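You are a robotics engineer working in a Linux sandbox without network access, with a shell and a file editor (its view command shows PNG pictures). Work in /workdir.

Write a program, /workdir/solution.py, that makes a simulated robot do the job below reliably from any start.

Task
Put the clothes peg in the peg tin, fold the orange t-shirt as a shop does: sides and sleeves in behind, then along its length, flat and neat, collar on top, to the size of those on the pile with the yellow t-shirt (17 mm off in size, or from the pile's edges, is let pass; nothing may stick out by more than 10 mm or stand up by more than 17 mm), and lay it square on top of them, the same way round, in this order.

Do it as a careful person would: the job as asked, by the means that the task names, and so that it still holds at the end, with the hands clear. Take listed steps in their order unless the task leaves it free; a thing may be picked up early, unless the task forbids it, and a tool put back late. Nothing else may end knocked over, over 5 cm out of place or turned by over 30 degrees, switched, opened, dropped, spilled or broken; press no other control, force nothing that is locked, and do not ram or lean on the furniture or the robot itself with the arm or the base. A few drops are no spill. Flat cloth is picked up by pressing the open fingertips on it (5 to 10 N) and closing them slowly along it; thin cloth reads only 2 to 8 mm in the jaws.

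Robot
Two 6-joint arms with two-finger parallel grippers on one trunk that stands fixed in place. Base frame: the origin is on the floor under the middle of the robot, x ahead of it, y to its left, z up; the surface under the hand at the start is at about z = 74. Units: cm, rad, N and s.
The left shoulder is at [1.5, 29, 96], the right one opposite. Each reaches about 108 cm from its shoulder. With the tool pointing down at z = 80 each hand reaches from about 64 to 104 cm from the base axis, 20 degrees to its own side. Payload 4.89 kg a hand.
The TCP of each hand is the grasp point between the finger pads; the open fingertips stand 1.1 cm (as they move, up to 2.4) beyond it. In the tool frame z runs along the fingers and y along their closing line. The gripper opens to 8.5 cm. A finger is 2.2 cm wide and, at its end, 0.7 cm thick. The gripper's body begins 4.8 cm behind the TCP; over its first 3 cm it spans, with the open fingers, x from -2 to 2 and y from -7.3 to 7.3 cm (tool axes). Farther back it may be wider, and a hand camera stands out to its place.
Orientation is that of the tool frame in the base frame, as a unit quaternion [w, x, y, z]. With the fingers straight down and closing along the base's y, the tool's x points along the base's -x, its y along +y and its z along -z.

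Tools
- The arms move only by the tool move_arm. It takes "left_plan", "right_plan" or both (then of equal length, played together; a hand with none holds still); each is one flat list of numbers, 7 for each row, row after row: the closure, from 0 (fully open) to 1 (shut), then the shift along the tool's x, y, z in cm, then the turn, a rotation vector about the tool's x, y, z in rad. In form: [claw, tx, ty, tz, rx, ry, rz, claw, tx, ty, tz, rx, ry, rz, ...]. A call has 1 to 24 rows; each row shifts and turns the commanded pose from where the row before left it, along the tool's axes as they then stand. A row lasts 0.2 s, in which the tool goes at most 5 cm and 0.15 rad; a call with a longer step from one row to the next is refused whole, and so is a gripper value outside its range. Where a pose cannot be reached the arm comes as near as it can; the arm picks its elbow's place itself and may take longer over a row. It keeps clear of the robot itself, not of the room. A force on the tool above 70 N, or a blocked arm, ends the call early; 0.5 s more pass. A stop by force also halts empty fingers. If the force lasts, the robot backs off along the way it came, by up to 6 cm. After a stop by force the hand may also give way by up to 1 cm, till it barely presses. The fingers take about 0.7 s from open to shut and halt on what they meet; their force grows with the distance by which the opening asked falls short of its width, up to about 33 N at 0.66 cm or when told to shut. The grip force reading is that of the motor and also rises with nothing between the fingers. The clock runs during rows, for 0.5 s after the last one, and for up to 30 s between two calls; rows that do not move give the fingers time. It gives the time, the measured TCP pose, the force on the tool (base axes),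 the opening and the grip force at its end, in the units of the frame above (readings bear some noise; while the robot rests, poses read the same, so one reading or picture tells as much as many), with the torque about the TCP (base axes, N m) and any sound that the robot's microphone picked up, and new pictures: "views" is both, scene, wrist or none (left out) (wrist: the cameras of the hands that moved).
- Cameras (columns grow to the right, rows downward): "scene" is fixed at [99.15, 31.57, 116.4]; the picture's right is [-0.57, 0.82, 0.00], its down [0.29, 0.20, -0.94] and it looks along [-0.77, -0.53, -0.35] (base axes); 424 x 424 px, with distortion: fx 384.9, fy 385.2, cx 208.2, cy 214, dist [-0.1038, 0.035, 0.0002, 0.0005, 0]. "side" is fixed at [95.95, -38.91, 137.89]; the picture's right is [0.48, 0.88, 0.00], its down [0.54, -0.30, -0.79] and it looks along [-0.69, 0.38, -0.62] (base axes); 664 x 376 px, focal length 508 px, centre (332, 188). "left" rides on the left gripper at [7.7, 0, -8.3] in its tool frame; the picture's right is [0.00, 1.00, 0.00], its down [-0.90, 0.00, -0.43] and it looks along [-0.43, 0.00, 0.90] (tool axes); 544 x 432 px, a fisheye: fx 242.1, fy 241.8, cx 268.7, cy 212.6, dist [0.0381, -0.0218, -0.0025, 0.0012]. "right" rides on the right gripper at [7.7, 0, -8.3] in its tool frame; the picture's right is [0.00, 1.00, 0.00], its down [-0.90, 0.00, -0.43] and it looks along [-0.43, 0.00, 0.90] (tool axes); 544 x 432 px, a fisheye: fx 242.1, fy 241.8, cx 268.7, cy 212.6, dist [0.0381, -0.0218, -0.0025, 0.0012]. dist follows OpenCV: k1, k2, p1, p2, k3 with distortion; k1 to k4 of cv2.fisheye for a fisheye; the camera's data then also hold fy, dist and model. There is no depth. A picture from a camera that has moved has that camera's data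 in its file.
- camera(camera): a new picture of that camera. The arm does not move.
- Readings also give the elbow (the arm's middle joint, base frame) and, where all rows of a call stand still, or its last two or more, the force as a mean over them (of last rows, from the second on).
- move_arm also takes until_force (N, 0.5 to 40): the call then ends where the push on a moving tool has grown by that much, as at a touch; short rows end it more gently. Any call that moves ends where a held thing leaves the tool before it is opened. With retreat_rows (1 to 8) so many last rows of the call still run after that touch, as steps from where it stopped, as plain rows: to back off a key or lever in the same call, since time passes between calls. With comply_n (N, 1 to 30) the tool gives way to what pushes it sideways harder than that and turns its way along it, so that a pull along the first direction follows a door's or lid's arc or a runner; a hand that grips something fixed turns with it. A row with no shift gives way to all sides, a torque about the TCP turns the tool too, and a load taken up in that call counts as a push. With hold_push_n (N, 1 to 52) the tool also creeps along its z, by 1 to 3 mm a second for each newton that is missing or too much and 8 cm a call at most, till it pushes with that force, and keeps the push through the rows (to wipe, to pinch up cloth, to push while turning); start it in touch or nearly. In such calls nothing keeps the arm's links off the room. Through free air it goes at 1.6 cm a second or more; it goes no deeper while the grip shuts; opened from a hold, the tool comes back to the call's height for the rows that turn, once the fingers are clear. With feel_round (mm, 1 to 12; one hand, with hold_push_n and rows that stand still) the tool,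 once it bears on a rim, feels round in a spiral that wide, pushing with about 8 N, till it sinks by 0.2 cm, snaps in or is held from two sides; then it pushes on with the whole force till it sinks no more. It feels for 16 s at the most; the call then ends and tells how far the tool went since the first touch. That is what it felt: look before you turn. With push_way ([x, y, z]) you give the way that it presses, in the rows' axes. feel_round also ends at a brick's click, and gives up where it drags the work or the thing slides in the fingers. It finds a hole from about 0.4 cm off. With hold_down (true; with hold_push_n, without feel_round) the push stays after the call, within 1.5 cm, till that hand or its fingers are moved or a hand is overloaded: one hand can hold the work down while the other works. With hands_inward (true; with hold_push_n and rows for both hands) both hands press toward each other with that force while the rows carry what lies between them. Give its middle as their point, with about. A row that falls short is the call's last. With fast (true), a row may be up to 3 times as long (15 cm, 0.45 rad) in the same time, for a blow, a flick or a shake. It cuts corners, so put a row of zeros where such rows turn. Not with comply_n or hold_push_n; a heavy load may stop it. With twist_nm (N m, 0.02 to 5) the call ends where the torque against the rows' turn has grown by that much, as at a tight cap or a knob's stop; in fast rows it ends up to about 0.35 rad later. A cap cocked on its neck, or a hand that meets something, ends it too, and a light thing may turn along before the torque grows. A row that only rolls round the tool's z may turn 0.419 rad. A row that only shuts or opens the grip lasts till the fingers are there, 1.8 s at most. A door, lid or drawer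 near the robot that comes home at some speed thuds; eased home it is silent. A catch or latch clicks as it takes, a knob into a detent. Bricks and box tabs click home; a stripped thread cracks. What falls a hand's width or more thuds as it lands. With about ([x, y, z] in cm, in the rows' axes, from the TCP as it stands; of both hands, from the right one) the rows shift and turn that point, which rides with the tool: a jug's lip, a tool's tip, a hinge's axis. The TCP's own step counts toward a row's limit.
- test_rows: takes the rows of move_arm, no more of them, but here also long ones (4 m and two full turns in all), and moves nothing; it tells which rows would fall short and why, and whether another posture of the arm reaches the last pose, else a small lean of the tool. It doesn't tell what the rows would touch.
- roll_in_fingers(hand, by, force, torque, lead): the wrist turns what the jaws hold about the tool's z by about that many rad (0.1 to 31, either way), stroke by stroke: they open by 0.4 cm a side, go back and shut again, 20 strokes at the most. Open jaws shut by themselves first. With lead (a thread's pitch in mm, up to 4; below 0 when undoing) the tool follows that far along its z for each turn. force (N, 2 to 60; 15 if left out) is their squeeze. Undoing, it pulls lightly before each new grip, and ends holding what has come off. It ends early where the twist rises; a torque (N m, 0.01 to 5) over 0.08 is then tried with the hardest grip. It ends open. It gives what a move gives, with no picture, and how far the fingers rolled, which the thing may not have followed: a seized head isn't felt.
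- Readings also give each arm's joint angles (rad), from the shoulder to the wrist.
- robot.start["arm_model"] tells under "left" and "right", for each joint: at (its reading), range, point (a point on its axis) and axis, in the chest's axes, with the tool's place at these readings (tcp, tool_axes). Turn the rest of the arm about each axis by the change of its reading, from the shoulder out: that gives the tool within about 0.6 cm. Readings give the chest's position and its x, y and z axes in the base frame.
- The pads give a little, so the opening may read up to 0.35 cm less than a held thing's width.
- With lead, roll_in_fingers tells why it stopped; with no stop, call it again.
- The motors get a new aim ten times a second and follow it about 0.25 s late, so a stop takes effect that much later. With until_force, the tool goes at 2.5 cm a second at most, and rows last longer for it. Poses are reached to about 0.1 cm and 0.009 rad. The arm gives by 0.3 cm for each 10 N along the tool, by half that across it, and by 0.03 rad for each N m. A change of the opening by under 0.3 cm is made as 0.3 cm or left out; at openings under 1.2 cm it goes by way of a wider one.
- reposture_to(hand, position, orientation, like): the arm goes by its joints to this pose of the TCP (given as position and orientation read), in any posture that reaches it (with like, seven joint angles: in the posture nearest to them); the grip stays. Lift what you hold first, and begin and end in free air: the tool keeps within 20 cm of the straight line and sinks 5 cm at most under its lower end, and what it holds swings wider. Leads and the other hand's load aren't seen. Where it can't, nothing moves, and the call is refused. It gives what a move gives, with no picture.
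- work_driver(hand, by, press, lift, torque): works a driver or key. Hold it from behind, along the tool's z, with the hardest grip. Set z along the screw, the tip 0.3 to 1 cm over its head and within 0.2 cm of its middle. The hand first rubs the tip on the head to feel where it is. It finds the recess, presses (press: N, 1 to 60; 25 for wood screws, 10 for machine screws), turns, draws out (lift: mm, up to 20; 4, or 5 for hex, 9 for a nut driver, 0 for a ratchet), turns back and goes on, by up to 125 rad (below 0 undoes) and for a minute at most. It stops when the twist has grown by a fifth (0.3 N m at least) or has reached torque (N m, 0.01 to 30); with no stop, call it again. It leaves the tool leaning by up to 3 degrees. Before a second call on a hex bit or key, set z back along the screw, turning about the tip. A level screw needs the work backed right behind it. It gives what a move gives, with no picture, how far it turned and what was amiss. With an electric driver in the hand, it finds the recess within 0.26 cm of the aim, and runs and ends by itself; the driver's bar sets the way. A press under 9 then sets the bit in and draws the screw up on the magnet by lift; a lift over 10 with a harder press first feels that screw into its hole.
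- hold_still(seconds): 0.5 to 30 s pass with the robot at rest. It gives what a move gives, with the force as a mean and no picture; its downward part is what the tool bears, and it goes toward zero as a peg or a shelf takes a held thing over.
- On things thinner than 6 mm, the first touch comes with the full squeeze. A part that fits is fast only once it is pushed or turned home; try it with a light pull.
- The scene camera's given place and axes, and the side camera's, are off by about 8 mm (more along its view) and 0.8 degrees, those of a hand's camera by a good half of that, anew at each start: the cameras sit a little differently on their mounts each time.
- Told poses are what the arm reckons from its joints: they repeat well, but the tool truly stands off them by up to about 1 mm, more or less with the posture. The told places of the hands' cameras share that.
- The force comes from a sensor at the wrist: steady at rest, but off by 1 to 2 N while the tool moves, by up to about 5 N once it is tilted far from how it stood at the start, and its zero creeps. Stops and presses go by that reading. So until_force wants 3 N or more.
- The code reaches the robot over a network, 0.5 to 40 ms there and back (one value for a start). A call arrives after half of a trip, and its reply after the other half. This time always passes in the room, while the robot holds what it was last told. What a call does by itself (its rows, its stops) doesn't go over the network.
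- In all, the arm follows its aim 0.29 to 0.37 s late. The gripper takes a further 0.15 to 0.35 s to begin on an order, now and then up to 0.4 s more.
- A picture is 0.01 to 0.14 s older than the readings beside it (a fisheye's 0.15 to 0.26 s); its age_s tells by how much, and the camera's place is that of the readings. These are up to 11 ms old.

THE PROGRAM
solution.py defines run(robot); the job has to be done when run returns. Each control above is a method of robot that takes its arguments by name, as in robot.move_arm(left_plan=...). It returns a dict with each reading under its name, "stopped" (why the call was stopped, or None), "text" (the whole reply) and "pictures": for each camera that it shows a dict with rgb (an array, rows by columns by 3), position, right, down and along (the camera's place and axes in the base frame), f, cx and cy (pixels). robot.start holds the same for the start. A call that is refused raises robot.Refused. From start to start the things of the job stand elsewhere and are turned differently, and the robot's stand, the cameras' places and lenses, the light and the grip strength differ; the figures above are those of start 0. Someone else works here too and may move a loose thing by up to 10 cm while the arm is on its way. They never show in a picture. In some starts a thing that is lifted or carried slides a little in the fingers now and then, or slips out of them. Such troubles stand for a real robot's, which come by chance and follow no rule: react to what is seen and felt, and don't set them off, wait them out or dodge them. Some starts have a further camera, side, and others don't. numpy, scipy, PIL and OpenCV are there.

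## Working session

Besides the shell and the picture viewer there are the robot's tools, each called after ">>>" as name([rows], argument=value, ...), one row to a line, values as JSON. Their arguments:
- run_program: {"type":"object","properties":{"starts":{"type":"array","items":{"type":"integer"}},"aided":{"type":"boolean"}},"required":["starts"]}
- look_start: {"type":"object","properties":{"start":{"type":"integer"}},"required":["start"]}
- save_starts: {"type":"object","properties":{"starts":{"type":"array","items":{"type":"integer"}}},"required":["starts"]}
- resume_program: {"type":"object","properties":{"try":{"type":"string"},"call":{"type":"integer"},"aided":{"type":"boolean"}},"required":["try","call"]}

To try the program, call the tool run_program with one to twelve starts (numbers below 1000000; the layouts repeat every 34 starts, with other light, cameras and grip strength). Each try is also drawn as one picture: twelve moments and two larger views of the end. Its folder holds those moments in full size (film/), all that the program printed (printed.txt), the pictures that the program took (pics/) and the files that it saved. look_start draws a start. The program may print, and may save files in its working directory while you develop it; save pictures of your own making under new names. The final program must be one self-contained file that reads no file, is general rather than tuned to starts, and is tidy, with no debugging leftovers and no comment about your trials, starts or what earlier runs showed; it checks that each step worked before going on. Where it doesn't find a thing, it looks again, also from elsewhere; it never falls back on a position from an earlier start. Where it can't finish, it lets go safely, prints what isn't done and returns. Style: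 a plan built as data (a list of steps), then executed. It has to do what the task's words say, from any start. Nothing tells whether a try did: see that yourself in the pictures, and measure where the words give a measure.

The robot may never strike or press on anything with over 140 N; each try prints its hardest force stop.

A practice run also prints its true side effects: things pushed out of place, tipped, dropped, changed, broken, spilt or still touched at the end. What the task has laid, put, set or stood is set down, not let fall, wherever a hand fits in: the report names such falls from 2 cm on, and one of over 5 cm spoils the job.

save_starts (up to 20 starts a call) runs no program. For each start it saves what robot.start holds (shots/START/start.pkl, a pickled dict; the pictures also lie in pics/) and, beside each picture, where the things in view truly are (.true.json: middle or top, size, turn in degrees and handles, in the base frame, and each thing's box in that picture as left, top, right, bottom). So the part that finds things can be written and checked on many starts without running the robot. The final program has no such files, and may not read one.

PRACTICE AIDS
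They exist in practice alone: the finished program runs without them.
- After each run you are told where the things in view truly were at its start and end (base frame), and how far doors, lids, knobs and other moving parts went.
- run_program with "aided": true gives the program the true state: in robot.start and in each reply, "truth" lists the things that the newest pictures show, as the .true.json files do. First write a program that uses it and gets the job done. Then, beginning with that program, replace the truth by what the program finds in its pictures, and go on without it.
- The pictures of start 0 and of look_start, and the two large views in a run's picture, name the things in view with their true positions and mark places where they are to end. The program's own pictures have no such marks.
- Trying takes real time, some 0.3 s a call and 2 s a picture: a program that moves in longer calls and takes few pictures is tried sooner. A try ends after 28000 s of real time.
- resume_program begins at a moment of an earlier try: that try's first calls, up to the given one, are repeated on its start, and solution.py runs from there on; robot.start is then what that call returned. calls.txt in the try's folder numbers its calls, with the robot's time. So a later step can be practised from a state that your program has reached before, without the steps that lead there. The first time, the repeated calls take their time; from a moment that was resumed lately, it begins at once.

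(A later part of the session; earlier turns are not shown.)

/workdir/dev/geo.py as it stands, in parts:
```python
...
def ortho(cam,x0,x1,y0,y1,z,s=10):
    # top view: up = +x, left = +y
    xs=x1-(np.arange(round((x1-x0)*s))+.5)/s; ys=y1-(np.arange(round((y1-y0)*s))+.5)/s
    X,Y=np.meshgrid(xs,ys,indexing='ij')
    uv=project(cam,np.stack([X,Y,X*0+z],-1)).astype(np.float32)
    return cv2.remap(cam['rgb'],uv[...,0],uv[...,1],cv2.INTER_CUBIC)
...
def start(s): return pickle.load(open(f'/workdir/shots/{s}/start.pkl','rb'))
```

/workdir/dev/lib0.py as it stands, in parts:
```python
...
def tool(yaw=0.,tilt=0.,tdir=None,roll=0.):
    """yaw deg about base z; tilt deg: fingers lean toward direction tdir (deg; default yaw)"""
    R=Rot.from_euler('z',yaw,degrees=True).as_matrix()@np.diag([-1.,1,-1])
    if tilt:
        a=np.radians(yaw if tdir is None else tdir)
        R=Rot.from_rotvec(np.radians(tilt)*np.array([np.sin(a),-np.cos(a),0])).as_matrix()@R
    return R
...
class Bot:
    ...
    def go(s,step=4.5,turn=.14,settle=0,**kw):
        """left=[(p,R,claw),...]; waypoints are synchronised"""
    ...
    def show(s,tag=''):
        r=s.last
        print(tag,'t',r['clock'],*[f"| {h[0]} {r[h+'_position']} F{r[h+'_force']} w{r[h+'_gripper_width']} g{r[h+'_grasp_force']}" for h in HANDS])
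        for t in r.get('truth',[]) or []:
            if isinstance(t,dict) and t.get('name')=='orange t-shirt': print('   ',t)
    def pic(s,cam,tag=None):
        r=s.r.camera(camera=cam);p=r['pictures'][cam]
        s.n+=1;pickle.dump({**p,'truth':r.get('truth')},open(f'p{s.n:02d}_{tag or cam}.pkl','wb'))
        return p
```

View /workdir/runs/004_start0/film.png

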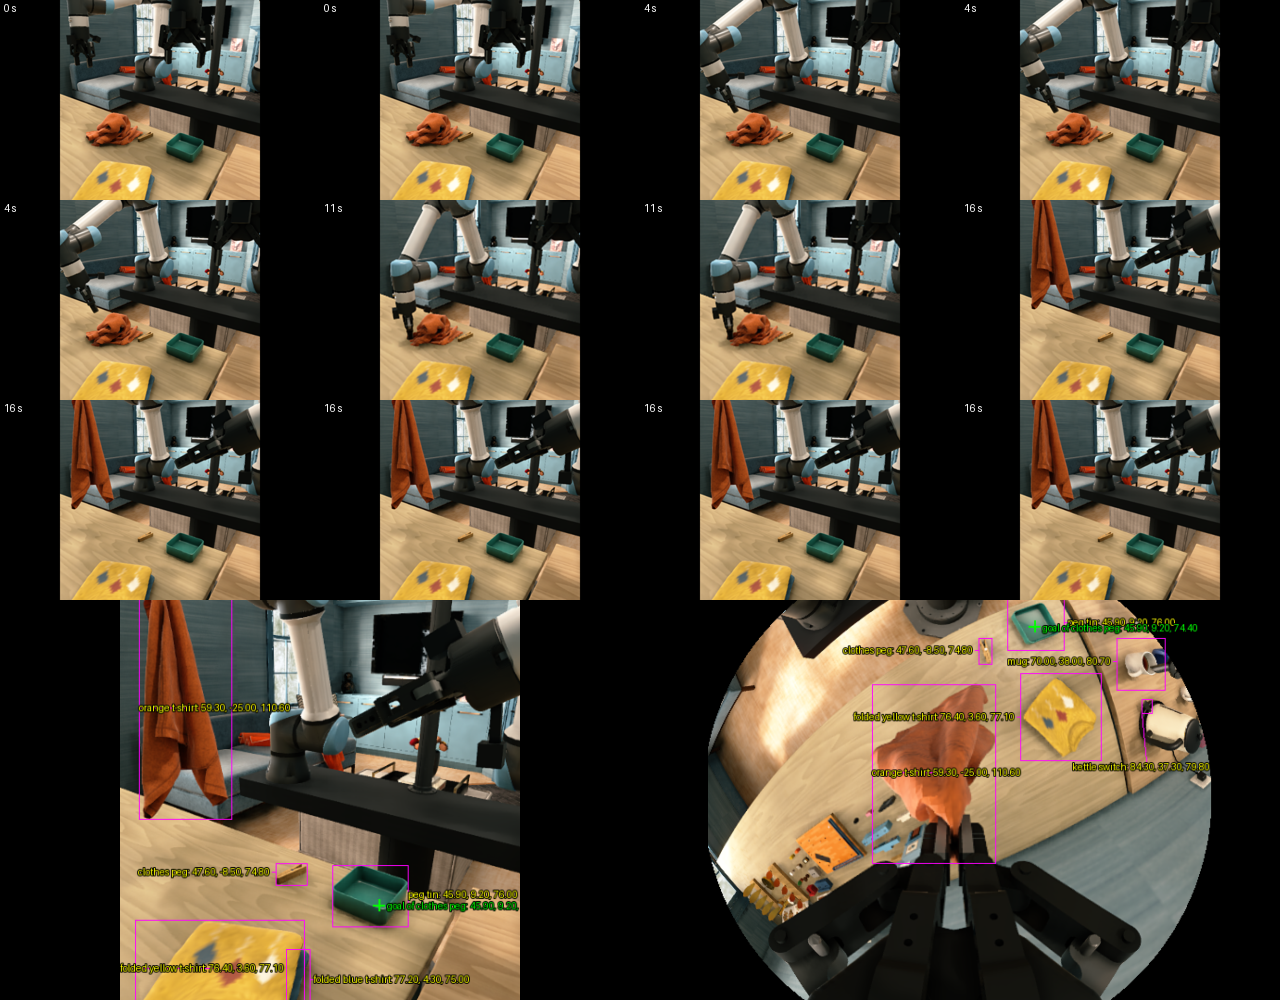

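```bash
cd /workdir/runs/004_start0; stat -c '%y %n' p0*.pkl solution.py film.png pics/*.png| cut -c12-; python3 -c "
import cv2,numpy as np
a=[cv2.imread('pics/'+n+'.png') for n in ('002_right','004_right','011_right','013_left')]
cv2.imwrite('/workdir/dev/m.jpg',cv2.resize(np.vstack([np.hstack(a[:2]),np.hstack(a[2:])]),None,fx=1.5,fy=1.5,interpolation=cv2.INTER_CUBIC))"
```

```text
18:24:33.891366991 +0000 p01_right.pkl
18:24:35.903366991 +0000 p02_right.pkl
18:25:28.679366991 +0000 p03_right.pkl
18:25:49.539366991 +0000 p04_left.pkl
18:25:50.629298676 +0000 p05_side.pkl
18:25:51.481069382 +0000 p06_scene.pkl
18:24:30.259073300 +0000 solution.py
00:00:00.000000000 +0000 film.png
00:00:00.000000000 +0000 pics/000_left.png
00:00:00.000000000 +0000 pics/000_right.png
00:00:00.000000000 +0000 pics/000_scene.png
00:00:00.000000000 +0000 pics/000_side.png
00:00:00.000000000 +0000 pics/002_right.png
00:00:00.000000000 +0000 pics/004_right.png
00:00:00.000000000 +0000 pics/005_scene.png
00:00:00.000000000 +0000 pics/011_right.png
00:00:00.000000000 +0000 pics/013_left.png
00:00:00.000000000 +0000 pics/014_side.png
00:00:00.000000000 +0000 pics/015_scene.png
```

View /workdir/dev/m.jpg

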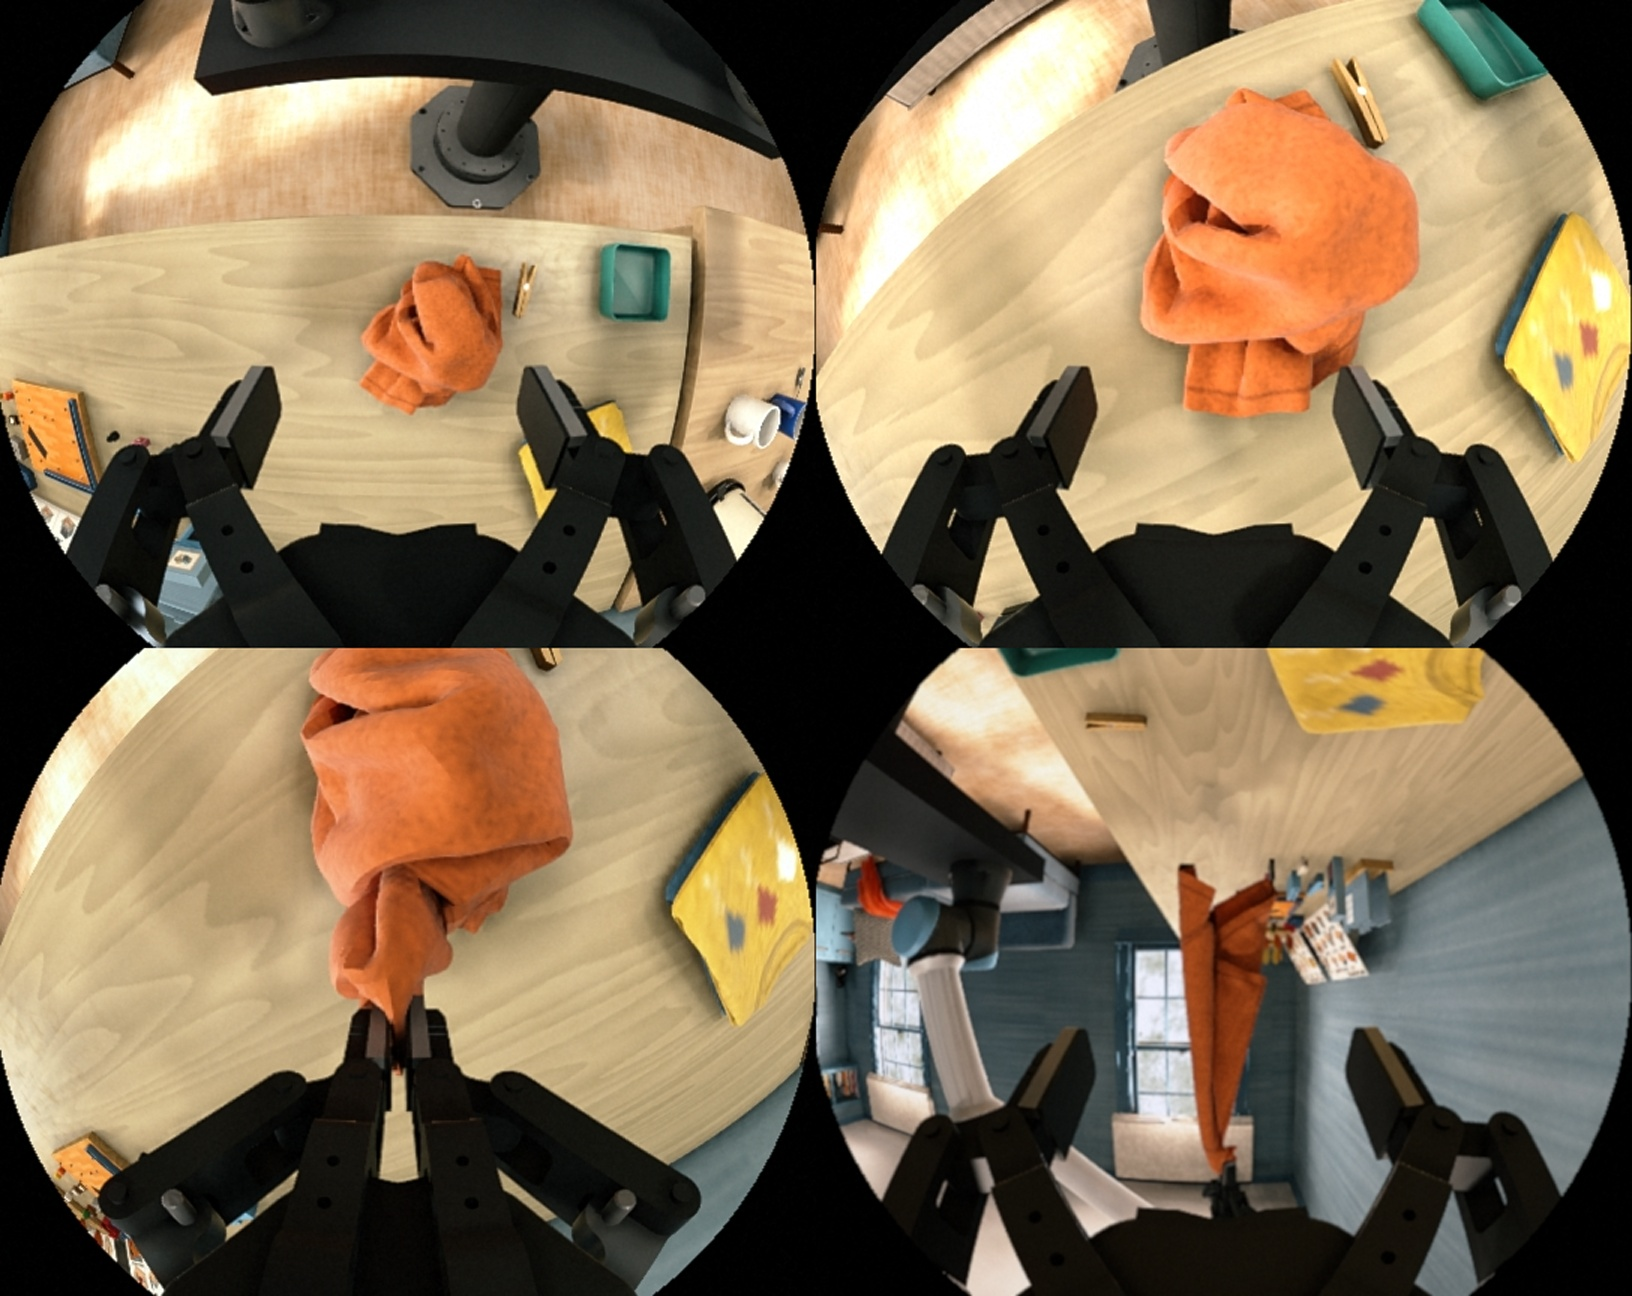

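```bash
cd /workdir/dev; cat >> lib0.py <<'E'
def shirt(b):
    for t in b.last.get('truth') or []:
        if t.get('name')=='orange t-shirt': return t
def rz(a): return Rot.from_euler('z',a,degrees=True).as_matrix()
def pinch(b,spots,claw=.5,force=5):
    b.go(**{h:([p[0],p[1],78],tool(y),claw) for h,(p,y) in spots.items()})
    b.go(**{h:([p[0],p[1],76.5],tool(y),claw) for h,(p,y) in spots.items()})
    b.show('pre')
    b.go(**{h:[(None,None,claw),(None,None,(1+claw)/2),(None,None,1.)] for h in spots},hold_push_n=force);b.show('shut')
E
cat > e2.py <<'E'
def run(robot):
    b=Bot(robot)
    t=shirt(b);oc=np.array(t['own_corners']);a=oc[2]-oc[0];ang=np.degrees(np.arctan2(a[1],a[0]))+26
    g=oc[2]+rz(ang)@np.array([0.0,0.5,0])
    print(time.time())
    b.go(right=([g[0],g[1],90],tool(ang-30),.5))
    pinch(b,{'right':(g,ang-30)})
    x=g[0]-8
    b.go(right=[([g[0],g[1],100],None),([x,-12,126],tool(-90))],settle=3);b.show('hang')
    b.go(right=[([x,-12,119],None),([x,-55,80],None)]);b.show('laid')
    b.go(left=([x-3,-10,105],tool(-90,-20)));b.pic('left');b.show('look')
    oc=np.array(shirt(b)['own_corners'])
    pinch(b,{'left':(oc[3]+[0,-1,0],-90)})
    xs=x+18;yc=-32
    b.go(left=[([oc[3][0],oc[3][1],100],None),([xs,yc+19,118],None)],right=[([x,-48,100],None),([xs,yc-19,118],None)],settle=3);b.show('both')
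    b.pic('scene');b.pic('side');b.pic('left')
    b.go(left=[([xs-32,yc+19,112],None),([xs-32,yc+19,104],None),([xs,yc+19,78],None)],right=[([xs-32,yc-19,112],None),([xs-32,yc-19,104],None),([xs,yc-19,78],None)]);b.show('down')
    b.go(left=[(None,None,.5),(None,None,.5),([xs,yc+19,86],None),([55,10,110],tool(0),0)],right=[(None,None,.5),(None,None,.5),([xs,yc-19,86],None),([xs-8,yc,106],tool(0,-20),0)])
    b.pic('right');b.show('end')
    print(time.time())
E
cat lib0.py e2.py > ../solution.py
```

```text
(no output)
```

>>> run_program(starts=[0,2,17], aided=true)

```text
start 0: the program ran to its end; ended at 36 s after 18 calls; force stops 0; side effects: none; picture: runs/005_start0/film.png
truly, at the start (base frame, cm): clothes peg middle [47.6, -8.5, 74.8], turned 168.0 degrees; peg tin top [45.9, 9.2, 74.4], turned -91.0 degrees; orange t-shirt middle [53.7, -20.2, 77.2], its own corners (two of the hem, then the upper outer ends) [[46.0, -22.1, 74.1], [53.0, -20.0, 74.1], [60.3, -29.0, 74.1], [47.0, -13.6, 74.1]], the middle of its top edge [62.4, -21.0, 74.5], 20% lying open; peg tin middle [45.9, 9.2, 76.0], turned -91.0 degrees; folded yellow t-shirt middle [76.4, 3.6, 77.1], turned -66.0 degrees; folded blue t-shirt middle [77.2, 4.3, 75.0], turned -69.0 degrees; miniature television middle [73.5, -61.0, 76.7], turned -86.0 degrees; mug middle [70.0, 38.0, 80.7], turned -70.0 degrees; miniature window shade middle [81.3, -59.0, 75.4], turned -88.0 degrees
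truly, at the end (base frame, cm): clothes peg middle [47.6, -8.5, 74.8], turned 168.0 degrees; peg tin top [45.9, 9.2, 74.4], turned -91.0 degrees; orange t-shirt middle [60.1, -31.6, 74.6], its own corners (two of the hem, then the upper outer ends) [[40.7, -15.0, 74.9], [40.6, -47.0, 75.0], [69.5, -52.3, 76.3], [70.9, -11.7, 74.4]], the middle of its top edge [59.0, -30.9, 74.7], 69% lying open; peg tin middle [45.9, 9.2, 76.0], turned -91.0 degrees; folded yellow t-shirt middle [76.4, 3.6, 77.1], turned -66.0 degrees; folded blue t-shirt middle [77.2, 4.3, 75.0], turned -69.0 degrees; miniature television middle [73.5, -61.0, 76.7], turned -86.0 degrees; mug middle [70.0, 38.0, 80.7], turned -70.0 degrees
], [52.0, -56.6, 77.5], [52.0, -56.6, 77.5], [60.6, -14.5, 76.0]], 'top_z': 79.9, 'own_corners': [[44.8, -9.2, 74.9], [53.7, -29.9, 74.1], [52.0, -54.6, 78.7], [60.3, -14.9, 74.7]], 'lies_open': 0.41, 'neck': [46.9, -32.9, 75.0]}
pre t 20.6 | l [60.34, -15.95, 76.68] F[-0.2, -0.1, 5.3] w4.27 g1.1 | r [51.98, -54.98, 79.97] F[0.4, 0.2, 0.1] w0.45 g33.0
    {'name': 'orange t-shirt', 'centre': [54.0, -31.4, 75.2], 'corners': [[44.8, -9.2, 74.8], [52.0, -56.6, 77.5], [52.0, -56.6, 77.5], [60.2, -14.1, 74.8]], 'top_z': 79.9, 'own_corners': [[44.8, -9.2, 74.8], [53.7, -29.9, 74.1], [52.0, -54.6, 78.7], [60.5, -15.1, 74.2]], 'lies_open': 0.41, 'neck': [46.9, -32.9, 75.0]}
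shut t 23.4 | l [60.33, -15.96, 76.93] F[-1.3, 0.3, 6.1] w0.49 g33.5 | r [51.97, -54.97, 79.98] F[0.4, 0.1, 0.1] w0.45 g32.8
    {'name': 'orange t-shirt', 'centre': [54.4, -31.4, 75.2], 'corners': [[45.9, -9.1, 74.8], [52.0, -56.6, 77.5], [52.0, -56.6, 77.5], [60.3, -13.4, 74.8]], 'top_z': 79.9, 'own_corners': [[45.9, -9.1, 74.8], [53.9, -30.0, 74.1], [52.0, -54.6, 78.7], [60.4, -15.0, 74.2]], 'lies_open': 0.4, 'neck': [47.2, -32.6, 75.4]}
both t 26.4 | l [66.76, -13.57, 112.03] F[-0.3, -0.9, -0.4] w0.49 g33.1 | r [67.56, -50.56, 114.94] F[-0.2, -0.2, -0.9] w0.45 g32.4
    {'name': 'orange t-shirt', 'centre': [67.5, -32.1, 99.9], 'corners': [[66.3, -50.9, 108.7], [67.6, -52.1, 112.5], [66.7, -11.1, 109.8], [66.1, -11.5, 109.2]], 'top_z': 114.8, 'own_corners': [[66.1, -17.4, 79.9], [69.2, -47.6, 82.0], [67.5, -50.2, 113.6], [66.9, -12.7, 109.3]], 'lies_open': 0.24, 'neck': [61.6, -31.5, 99.9]}
down t 31.1 | l [70.39, -13.07, 77.96] F[-0.5, -0.5, -0.5] w0.49 g32.9 | r [70.19, -51.03, 77.98] F[-0.2, -0.5, 0.3] w0.45 g32.4
    {'name': 'orange t-shirt', 'centre': [60.2, -31.5, 74.7], 'corners': [[40.7, -15.0, 74.9], [40.6, -47.0, 75.0], [70.2, -52.7, 75.6], [70.3, -10.5, 75.8]], 'top_z': 77.9, 'own_corners': [[40.7, -15.0, 74.9], [40.6, -47.0, 75.0], [70.2, -50.7, 76.7], [70.5, -12.1, 75.3]], 'lies_open': 0.68, 'neck': [59.0, -30.9, 75.1]}
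end t 36.4 | l [54.96, 9.9, 110.09] F[-0.3, -1.1, -1.1] w8.5 g0.0 | r [62.54, -32.12, 105.89] F[-1.0, -0.5, -0.3] w8.5 g0.2
    {'name': 'orange t-shirt', 'centre': [60.1, -31.6, 74.6], 'corners': [[40.7, -15.0, 74.9], [40.6, -47.0, 75.0], [70.5, -53.5, 75.3], [70.8, -10.8, 75.0]], 'top_z': 77.5, 'own_corners': [[40.7, -15.0, 74.9], [40.6, -47.0, 75.0], [69.5, -52.3, 76.3], [70.9, -11.7, 74.4]], 'lies_open': 0.69, 'neck': [59.0, -30.9, 74.7]}
1798396299.5986092

start 2: the program ran to its end; ended at 36 s after 18 calls; force stops 0; side effects: none; picture: runs/005_start2/film.png
truly, at the start (base frame, cm): clothes peg middle [48.3, -10.4, 74.8], turned -20.0 degrees; peg tin top [45.7, 15.6, 74.4], turned -96.0 degrees; orange t-shirt middle [60.5, -20.7, 77.2], its own corners (two of the hem, then the upper outer ends) [[52.7, -19.3, 74.1], [59.9, -20.2, 74.1], [63.0, -31.4, 74.1], [57.0, -11.9, 74.1]], the middle of its top edge [68.1, -24.8, 74.5], 20% lying open; peg tin middle [45.7, 15.6, 76.0], turned -96.0 degrees; miniature television middle [73.5, -61.0, 76.7], turned -86.0 degrees; miniature window shade middle [81.3, -59.0, 75.4], turned -88.0 degrees; miniature fireplace middle [89.2, -59.0, 81.5], turned -84.0 degrees; mug middle [70.0, 38.0, 80.7], turned -70.0 degrees; folded yellow t-shirt middle [76.9, 0.5, 77.1], turned -115.0 degrees; folded blue t-shirt middle [77.8, 0.9, 75.0], turned -117.0 degrees; miniature canvas middle [73.5, -70.5, 75.3], turned -90.0 degrees
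truly, at the end (base frame, cm): clothes peg middle [48.3, -10.4, 74.8], turned -19.0 degrees; peg tin top [45.7, 15.6, 74.4], turned -96.0 degrees; orange t-shirt middle [61.4, -33.5, 74.7], its own corners (two of the hem, then the upper outer ends) [[41.4, -20.3, 74.2], [44.3, -49.7, 74.2], [71.5, -51.5, 74.7], [72.5, -10.8, 75.4]], the middle of its top edge [59.5, -32.8, 75.3], 67% lying open; peg tin middle [45.7, 15.6, 76.0], turned -96.0 degrees; folded yellow t-shirt middle [76.9, 0.5, 77.1], turned -115.0 degrees; miniature television middle [73.5, -61.0, 76.7], turned -86.0 degrees; folded blue t-shirt middle [77.8, 0.9, 75.0], turned -117.0 degrees; miniature window shade middle [81.3, -59.0, 75.4], turned -88.0 degrees; miniature fireplace middle [89.2, -59.0, 81.5], turned -84.0 degrees; mug middle [70.0, 38.0, 80.7], turned -70.0 degrees
.6, 75.7], [55.1, -56.7, 77.4], [67.1, -15.5, 74.6], [48.6, -13.1, 75.3]], 'top_z': 79.7, 'own_corners': [[47.1, -14.5, 74.5], [52.9, -31.5, 74.1], [55.0, -54.8, 77.5], [58.2, -10.5, 74.4]], 'lies_open': 0.42, 'neck': [47.8, -33.5, 74.2]}
pre t 20.4 | l [58.21, -11.55, 76.47] F[-0.2, 0.3, 1.4] w4.28 g0.1 | r [55.03, -55.08, 80.04] F[0.7, 0.3, 0.0] w0.52 g28.4
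    {'name': 'orange t-shirt', 'centre': [55.7, -31.3, 75.3], 'corners': [[50.2, -49.6, 75.7], [55.1, -56.7, 77.4], [67.2, -15.5, 74.6], [48.6, -13.1, 75.2]], 'top_z': 79.7, 'own_corners': [[47.1, -14.5, 74.5], [52.9, -31.5, 74.1], [55.0, -54.8, 77.5], [58.3, -10.5, 74.3]], 'lies_open': 0.42, 'neck': [47.8, -33.5, 74.2]}
shut t 23.6 | l [58.29, -11.57, 76.59] F[0.4, -1.0, 5.4] w0.32 g27.3 | r [55.02, -55.08, 80.05] F[0.7, 0.2, 0.0] w0.52 g28.2
    {'name': 'orange t-shirt', 'centre': [55.6, -31.3, 75.4], 'corners': [[54.8, -56.5, 78.3], [55.1, -56.7, 77.4], [65.7, -14.9, 74.6], [48.6, -13.1, 75.2]], 'top_z': 79.7, 'own_corners': [[47.1, -14.5, 74.5], [52.9, -31.5, 74.1], [55.0, -54.8, 77.5], [58.2, -10.8, 74.8]], 'lies_open': 0.4, 'neck': [47.8, -33.5, 74.2]}
both t 26.6 | l [68.4, -12.2, 111.59] F[0.0, -0.1, -0.3] w0.32 g27.2 | r [70.4, -50.4, 114.87] F[0.5, 0.0, -0.7] w0.52 g27.8
    {'name': 'orange t-shirt', 'centre': [70.0, -33.6, 98.1], 'corners': [[68.3, -10.8, 109.4], [69.6, -51.2, 108.8], [73.5, -50.7, 81.9], [68.4, -10.7, 109.8]], 'top_z': 114.6, 'own_corners': [[68.4, -22.3, 76.6], [72.4, -51.3, 82.0], [70.3, -50.1, 112.3], [68.3, -11.4, 109.8]], 'lies_open': 0.26, 'neck': [62.7, -33.2, 99.0]}
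down t 31.3 | l [73.25, -13.01, 78.06] F[0.1, -0.3, 1.0] w0.32 g27.8 | r [73.16, -51.12, 78.03] F[0.0, 0.6, 0.1] w0.52 g27.9
    {'name': 'orange t-shirt', 'centre': [61.5, -33.5, 74.7], 'corners': [[40.9, -20.0, 75.1], [44.0, -50.2, 75.0], [73.2, -52.8, 75.4], [73.3, -11.6, 76.3]], 'top_z': 77.8, 'own_corners': [[41.4, -20.3, 74.2], [44.3, -49.8, 74.2], [73.1, -50.9, 75.5], [73.2, -12.2, 76.3]], 'lies_open': 0.66, 'neck': [59.5, -32.9, 75.3]}
end t 36.0 | l [54.97, 9.97, 109.94] F[0.7, -0.1, -0.4] w8.52 g0.0 | r [65.32, -31.89, 105.93] F[-0.6, 0.9, 0.0] w8.52 g0.0
    {'name': 'orange t-shirt', 'centre': [61.4, -33.5, 74.7], 'corners': [[40.9, -20.0, 75.1], [44.0, -50.2, 75.0], [74.3, -53.0, 75.8], [73.4, -10.4, 75.2]], 'top_z': 77.9, 'own_corners': [[41.4, -20.3, 74.2], [44.3, -49.7, 74.2], [71.5, -51.5, 74.7], [72.5, -10.8, 75.4]], 'lies_open': 0.67, 'neck': [59.5, -32.8, 75.3]}
1798396284.4423473

start 17: the program ran to its end; ended at 40 s after 18 calls; force stops 0; side effects: none; picture: runs/005_start17/film.png
truly, at the start (base frame, cm): clothes peg middle [47.0, -8.2, 74.8], turned 47.0 degrees; peg tin top [49.4, 13.5, 74.4], turned -88.0 degrees; orange t-shirt middle [51.3, -21.6, 77.2], its own corners (two of the hem, then the upper outer ends) [[43.5, -22.9, 74.1], [50.6, -21.4, 74.1], [57.3, -30.9, 74.1], [45.0, -14.6, 74.1]], the middle of its top edge [59.9, -23.0, 74.5], 20% lying open; peg tin middle [49.4, 13.5, 76.0], turned -88.0 degrees; miniature television middle [73.5, -61.0, 76.7], turned -86.0 degrees; folded yellow t-shirt middle [74.2, 2.0, 77.1], turned -89.0 degrees; folded blue t-shirt middle [75.2, 2.4, 75.0], turned -92.0 degrees; miniature window shade middle [81.3, -59.0, 75.4], turned -88.0 degrees; mug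 middle [70.0, 38.0, 80.7], turned -70.0 degrees; miniature canvas middle [73.5, -70.5, 75.3], turned -90.0 degrees; miniature fireplace middle [89.2, -59.0, 81.5], turned -84.0 degrees; kettle switch middle [84.3, 37.3, 79.8], turned to 0.0 degrees (shut 0.0, open 14.0)
truly, at the end (base frame, cm): clothes peg middle [47.0, -8.2, 74.8], turned 46.0 degrees; peg tin top [49.4, 13.5, 74.4], turned -88.0 degrees; orange t-shirt middle [56.1, -32.8, 74.6], its own corners (two of the hem, then the upper outer ends) [[35.6, -17.7, 74.1], [37.7, -49.5, 74.8], [67.5, -52.0, 76.1], [67.4, -12.1, 76.0]], the middle of its top edge [54.6, -32.3, 74.8], 68% lying open; peg tin middle [49.4, 13.5, 76.0], turned -88.0 degrees; folded yellow t-shirt middle [74.2, 2.0, 77.1], turned -89.0 degrees; folded blue t-shirt middle [75.2, 2.4, 75.0], turned -92.0 degrees; miniature television middle [73.5, -61.0, 76.7], turned -86.0 degrees; mug middle [70.0, 38.0, 80.7], turned -70.0 degrees
truly, parts that move: kettle switch turns from 0 (shut) to 14 (open) degrees: 0 at the start, 0 to 0 on the way, 0 at the end
74.9], [48.6, -56.1, 76.9], [49.2, -56.4, 77.9], [59.5, -14.8, 75.7]], 'top_z': 79.7, 'own_corners': [[41.0, -9.5, 74.3], [51.1, -32.4, 74.9], [49.0, -54.6, 78.5], [52.1, -11.7, 74.3]], 'lies_open': 0.43, 'neck': [41.1, -33.9, 74.2]}
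pre t 24.9 | l [52.11, -12.74, 76.53] F[-0.4, 0.0, 2.2] w4.31 g0.1 | r [49.04, -54.87, 79.96] F[0.3, 0.1, -0.2] w0.44 g23.9
    {'name': 'orange t-shirt', 'centre': [49.2, -31.1, 75.1], 'corners': [[40.2, -9.8, 75.0], [48.6, -56.1, 76.9], [49.2, -56.4, 77.9], [59.6, -14.8, 75.6]], 'top_z': 79.7, 'own_corners': [[40.9, -9.5, 74.3], [51.1, -32.4, 74.9], [49.0, -54.6, 78.5], [52.1, -11.7, 74.1]], 'lies_open': 0.43, 'neck': [41.1, -34.0, 74.2]}
shut t 27.8 | l [52.19, -12.75, 76.65] F[0.4, -0.5, 6.1] w0.44 g23.5 | r [49.03, -54.88, 79.96] F[0.0, 0.1, -0.4] w0.44 g24.2
    {'name': 'orange t-shirt', 'centre': [49.2, -31.1, 75.1], 'corners': [[40.3, -9.7, 75.2], [48.6, -56.1, 76.9], [49.2, -56.4, 77.9], [58.1, -14.4, 74.9]], 'top_z': 79.7, 'own_corners': [[40.7, -9.4, 74.3], [51.1, -32.4, 74.9], [49.0, -54.6, 78.5], [52.2, -12.4, 75.2]], 'lies_open': 0.42, 'neck': [41.1, -33.7, 74.6]}
both t 30.9 | l [65.17, -12.8, 115.1] F[-0.2, -0.3, 0.0] w0.44 g22.9 | r [67.5, -50.85, 117.82] F[0.2, 0.1, -0.9] w0.44 g24.1
    {'name': 'orange t-shirt', 'centre': [66.8, -33.2, 101.9], 'corners': [[65.3, -11.1, 113.3], [67.5, -52.5, 115.0], [68.0, -52.1, 115.1], [65.3, -11.1, 113.3]], 'top_z': 117.5, 'own_corners': [[66.0, -19.7, 81.0], [69.1, -49.0, 84.9], [67.5, -50.6, 116.4], [65.2, -12.5, 113.6]], 'lies_open': 0.25, 'neck': [60.0, -33.0, 102.5]}
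down t 35.8 | l [67.31, -12.95, 77.93] F[0.0, 0.3, 0.9] w0.44 g24.0 | r [67.25, -51.07, 78.08] F[0.3, 0.2, -0.1] w0.44 g23.7
    {'name': 'orange t-shirt', 'centre': [56.2, -32.8, 74.6], 'corners': [[35.6, -17.6, 74.1], [37.7, -49.5, 74.8], [67.7, -52.3, 75.3], [67.4, -11.2, 76.1]], 'top_z': 77.8, 'own_corners': [[35.6, -17.6, 74.1], [37.7, -49.5, 74.8], [67.2, -50.8, 76.6], [67.3, -12.7, 76.5]], 'lies_open': 0.67, 'neck': [54.6, -32.3, 74.9]}
end t 40.5 | l [54.93, 10.01, 109.95] F[-0.1, -0.4, 0.3] w8.51 g0.1 | r [59.39, -32.07, 105.99] F[0.8, -0.6, -0.9] w8.51 g0.1
    {'name': 'orange t-shirt', 'centre': [56.1, -32.8, 74.6], 'corners': [[35.6, -17.7, 74.1], [37.7, -49.5, 74.8], [68.5, -53.3, 75.7], [68.0, -10.8, 75.4]], 'top_z': 77.4, 'own_corners': [[35.6, -17.7, 74.1], [37.7, -49.5, 74.8], [67.5, -52.0, 76.1], [67.4, -12.1, 76.0]], 'lies_open': 0.68, 'neck': [54.6, -32.3, 74.8]}
1798396313.8254933
```

```bash
cd /workdir/runs; for d in 00[5-7]*; do echo $d; grep -E '^1[0-9]{9}' $d/printed.txt; done
```

```text
005_start0
1798396090.2844107
1798396299.5986092
005_start17
1798396090.336167
1798396313.8254933
005_start2
1798396090.3523474
1798396284.4423473
```

```bash
cd /workdir/runs/; ls 005_start0/pics/*.png | tr '\n' ' '; cat > /workdir/dev/mo.py <<'E'
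import sys,cv2,numpy as np
# usage: mo.py cols scale files...
c=int(sys.argv[1]);s=float(sys.argv[2]);ims=[cv2.imread(f) for f in sys.argv[3:]]
H=max(i.shape[0] for i in ims);W=max(i.shape[1] for i in ims)
out=[]
for i,f in zip(ims,sys.argv[3:]):
    o=np.zeros((H,W,3),np.uint8);o[:i.shape[0],:i.shape[1]]=i
    o=cv2.resize(o,None,fx=s,fy=s,interpolation=cv2.INTER_CUBIC if s>1 else cv2.INTER_AREA)
    q=f.split('/');t=' '.join(x.replace('.png','').replace('.jpg','') for x in q if x not in('pics','runs','..','','workdir'))[-34:]
    cv2.putText(o,t,(3,12),0,.42,(0,0,0),3);cv2.putText(o,t,(3,12),0,.42,(255,255,255),1);out.append(o)
while len(out)%c: out.append(out[0]*0)
cv2.imwrite('/workdir/dev/m.jpg',np.vstack([np.hstack(out[i:i+c]) for i in range(0,len(out),c)]),[1,88])
E
python3 ../dev/mo.py 3 1 005_start0/pics/0{08,13,14,15,16,19}*.png 005_start2/pics/019*.png  005_start17/pics/019*.png 005_start2/pics/008*.png 2>&1 | tail -1
```

```text
005_start0/pics/000_left.png 005_start0/pics/000_right.png 005_start0/pics/000_scene.png 005_start0/pics/000_side.png 005_start0/pics/010_left.png 005_start0/pics/017_scene.png 005_start0/pics/018_side.png 005_start0/pics/019_left.png 005_start0/pics/023_right.png AttributeError: 'NoneType' object has no attribute 'shape'
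```

```bash
cd /workdir/runs/; python3 ../dev/mo.py 3 1.1 005_start{0,2,17}/pics/010_left.png 005_start{0,2,17}/pics/023_right.png 005_start0/pics/01{7,8,9}*.png; grep -A1 -E '^(hang|laid)' 005_start0/printed.txt | cut -c1-420
```

```text
hang t 11.0 | l [54.97, 10.93, 108.9] F[-0.5, -0.6, -0.5] w8.5 g0.1 | r [52.3, -11.88, 125.71] F[-0.4, -0.2, -0.5] w0.45 g33.2
    {'name': 'orange t-shirt', 'centre': [53.4, -11.2, 100.2], 'corners': [[43.7, -17.7, 81.2], [46.7, -19.8, 85.3], [62.6, -14.2, 95.2], [62.0, -5.9, 108.8]], 'top_z': 125.6, 'own_corners': [[45.8, -17.4, 78.9], [62.6, -13.1, 95.2], [52.3, -11.5, 124.4], [55.6, -7.9, 80.0]], 'lies_open': 0.12, 'neck': [60.9, -8.0, 103.8]}
laid t 14.6 | l [54.97, 10.94, 108.91] F[-0.2, -0.4, -0.4] w8.5 g0.1 | r [51.93, -54.98, 79.97] F[0.0, 0.9, -0.8] w0.45 g32.6
    {'name': 'orange t-shirt', 'centre': [54.0, -31.4, 75.3], 'corners': [[44.8, -9.2, 74.9], [52.0, -56.6, 77.5], [52.0, -56.6, 77.5], [60.6, -14.5, 76.0]], 'top_z': 79.9, 'own_corners': [[44.8, -9.2, 74.9], [53.7, -29.9, 74.1], [51.9, -54.6, 78.6], [60.3, -14.9, 74.7]], 'lies_open': 0.41, 'neck': [46.9, -32.9, 75.0]}
```

View /workdir/dev/m.jpg

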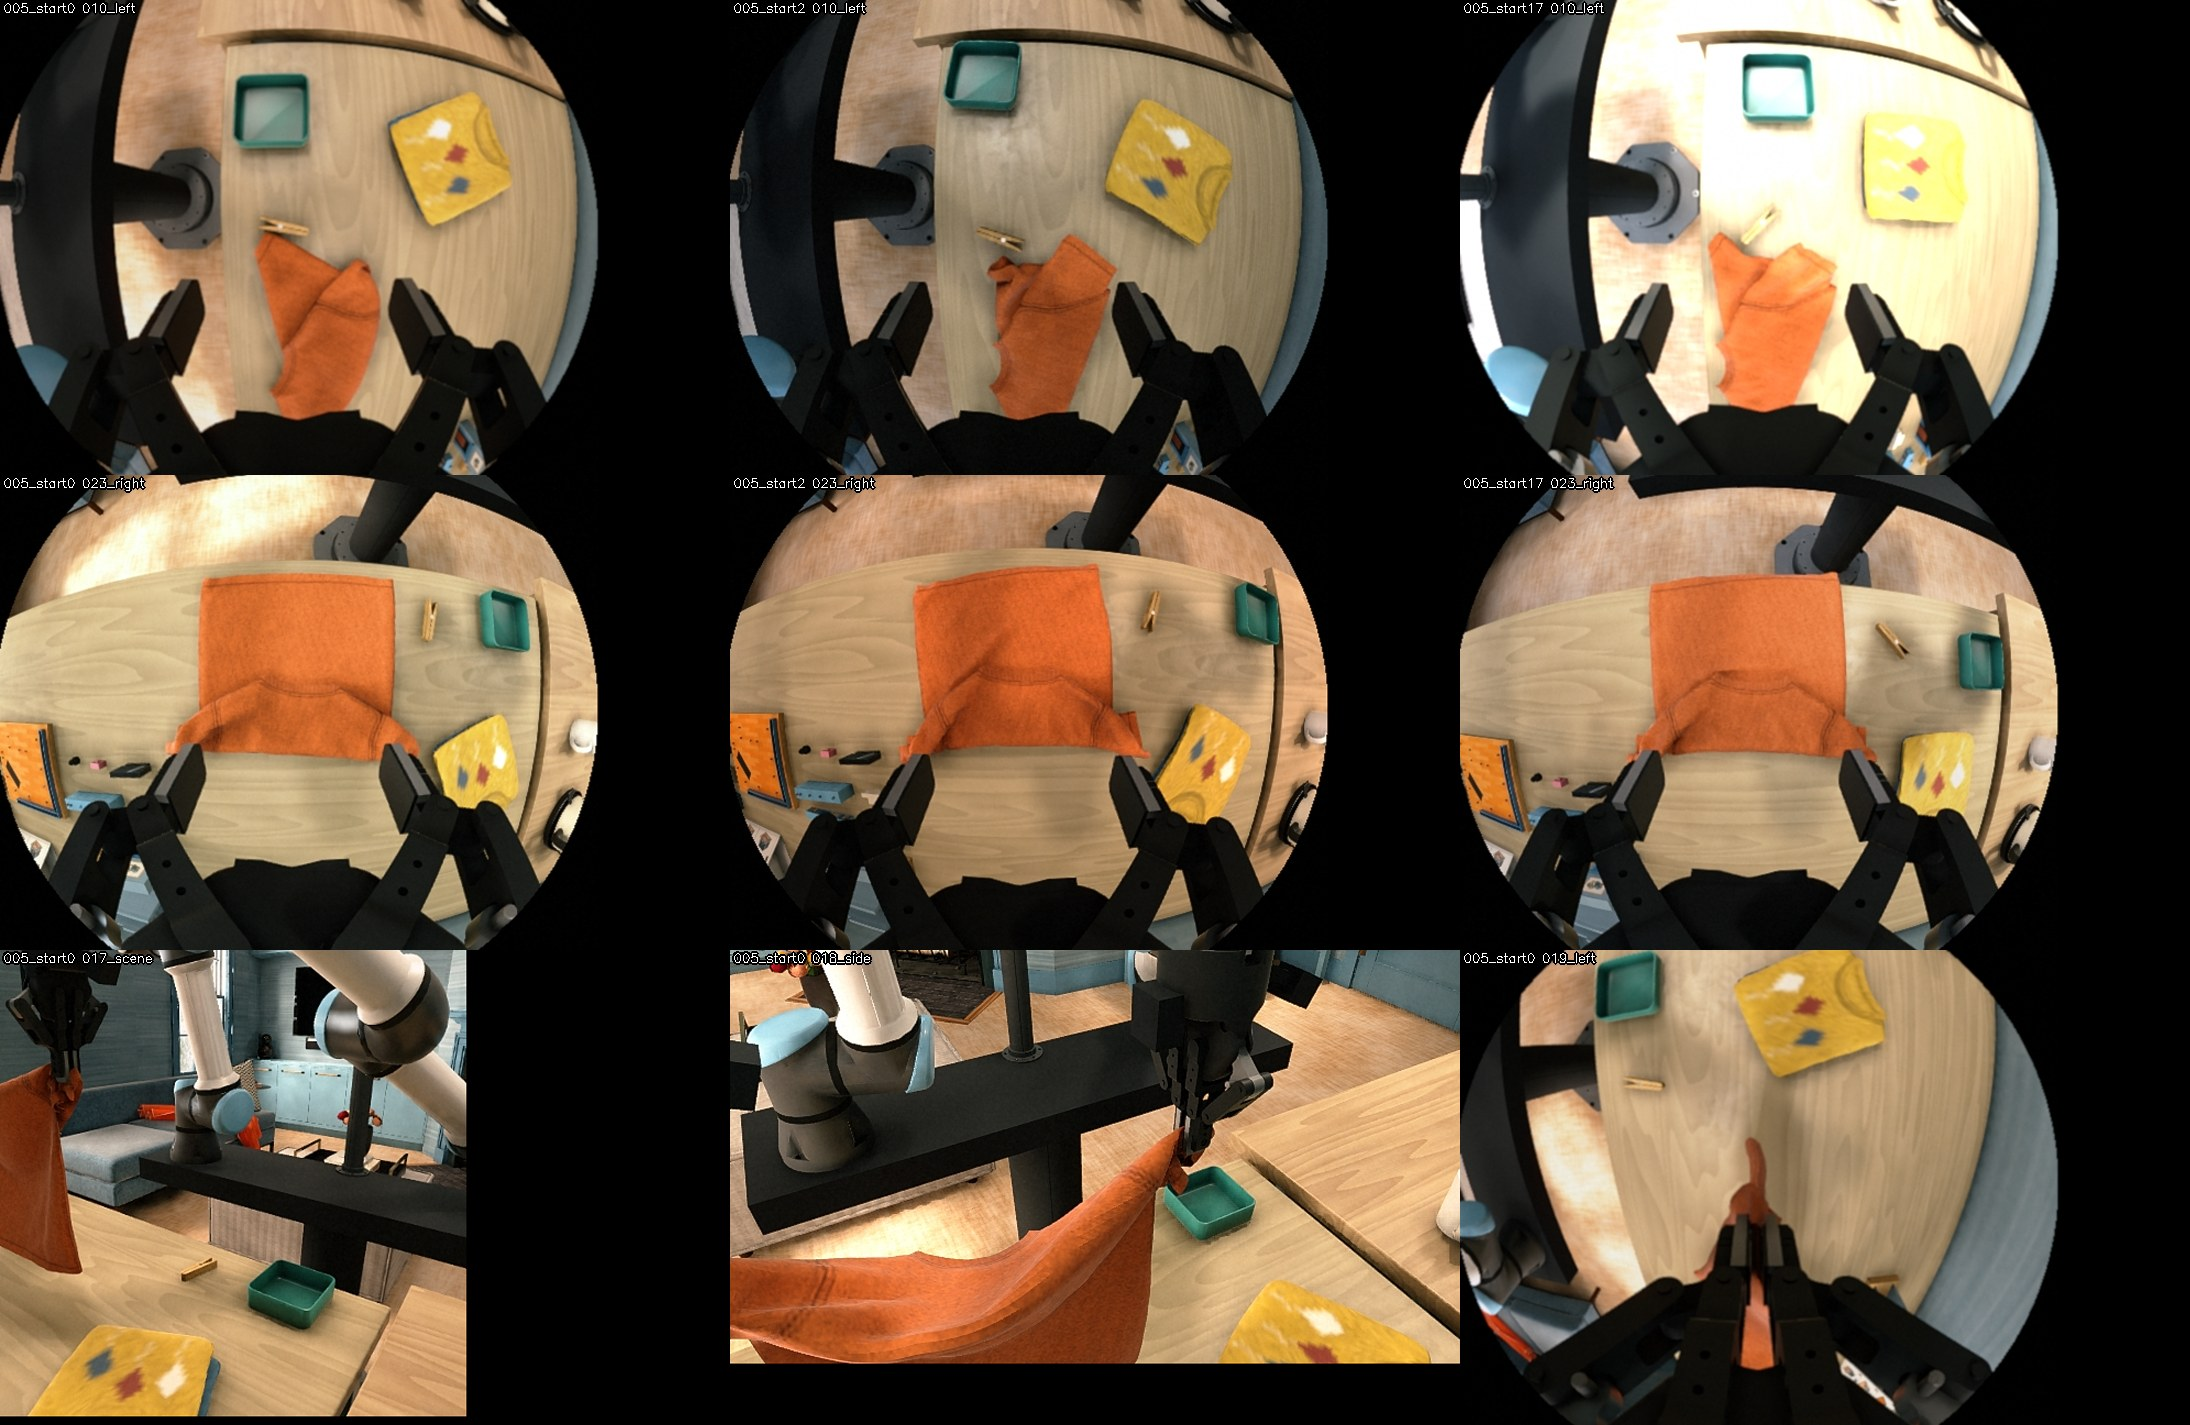

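```bash
cd /workdir/dev; cat >> geo.py <<'E'
def load(f):
    c=json.load(open(f.replace('.png','.json')));c['rgb']=cv2.imread(f)[:,:,::-1].copy();return c
def grid(im,x0,x1,y0,y1,s,d=5):
    im=im[:,:,::-1].copy()
    for x in range(int(np.ceil(x0/d)*d),int(x1),d):
        r=int((x1-x)*s);cv2.line(im,(0,r),(8,r),(255,0,0));cv2.putText(im,str(x),(10,r+4),0,.4,(255,0,0))
        for y in range(int(np.ceil(y0/d)*d),int(y1),d): cv2.circle(im,(int((y1-y)*s),r),1,(255,0,0),-1)
    for y in range(int(np.ceil(y0/d)*d),int(y1),d):
        c=int((y1-y)*s);cv2.line(im,(c,0),(c,8),(255,0,0));cv2.putText(im,str(y),(c-10,20),0,.4,(255,0,0))
    return im
def og(cam,x0,x1,y0,y1,z,s): return grid(ortho(cam,x0,x1,y0,y1,z,s),x0,x1,y0,y1,s)
E
python3 -c "
from geo import *
a=og(load('../runs/005_start0/pics/023_right.png'),35,78,-58,-6,74.3,16)
b=og(load('../runs/005_start17/pics/010_left.png'),55,98,-18,20,78.2,16)
cv2.imwrite('m.jpg',np.hstack([a,b]))"
```

```text
(no output)
```

View /workdir/dev/m.jpg

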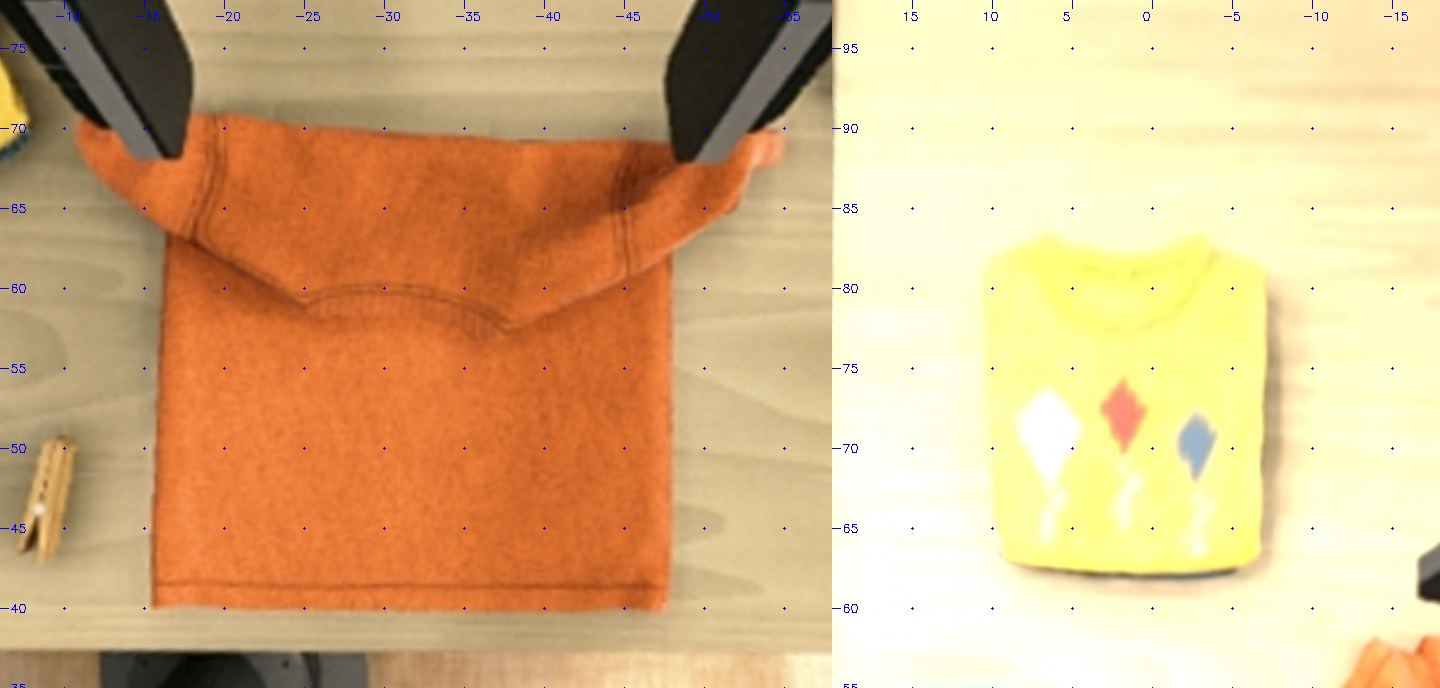

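```bash
cd /workdir/dev; python3 -c "
from geo import *
ims=[]
for s,y in ((10,5),(16,5),(20,-5),(25,35),(31,10)):
    d=start(s)
    for c in ('left','right'):
        im=og(d['pictures'][c],75,125,y-22,y+22,77.5,8);cv2.putText(im,str(s),(50,60),0,1,(255,255,255),2);ims.append(im)
cv2.imwrite('m.jpg',np.vstack([np.hstack(ims[0::2]),np.hstack(ims[1::2])]))
for s in (0,20,25,33):
    d=start(s);print(s,[(c,d['pictures'][c]['position'],d['pictures'][c]['along']) for c in ('scene','side')]); print(d['arm_model']['left']['point'][0], d['arm_model']['right']['point'][0])
"
```

```text
0 [('scene', array([ 99.15,  31.57, 116.4 ]), array([-0.7695, -0.534 , -0.3503])), ('side', array([ 95.95, -38.91, 137.89]), array([-0.6911,  0.3793, -0.6152]))]
[6.0, 42.0, 0.0] [6.0, -42.0, 0.0]
20 [('scene', array([ 93.98,  91.64, 133.61]), array([-0.2667, -0.88  , -0.3931])), ('side', array([122.48,  -6.43, 145.35]), array([-0.6983, -0.0768, -0.7117]))]
[6.0, 42.0, 0.0] [6.0, -42.0, 0.0]
25 [('scene', array([100.66, 124.73, 127.79]), array([-0.3819, -0.8551, -0.3507])), ('side', array([102.19,   3.88, 156.59]), array([-0.5595,  0.217 , -0.7999]))]
[6.0, 42.0, 0.0] [6.0, -42.0, 0.0]
33 [('scene', array([ 40.56,  81.85, 113.92]), array([-0.0845, -0.947 , -0.3099])), ('side', array([ 95.16, -15.14, 155.98]), array([-0.6493,  0.1912, -0.7361]))]
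[6.0, 42.0, 0.0] [6.0, -42.0, 0.0]
```

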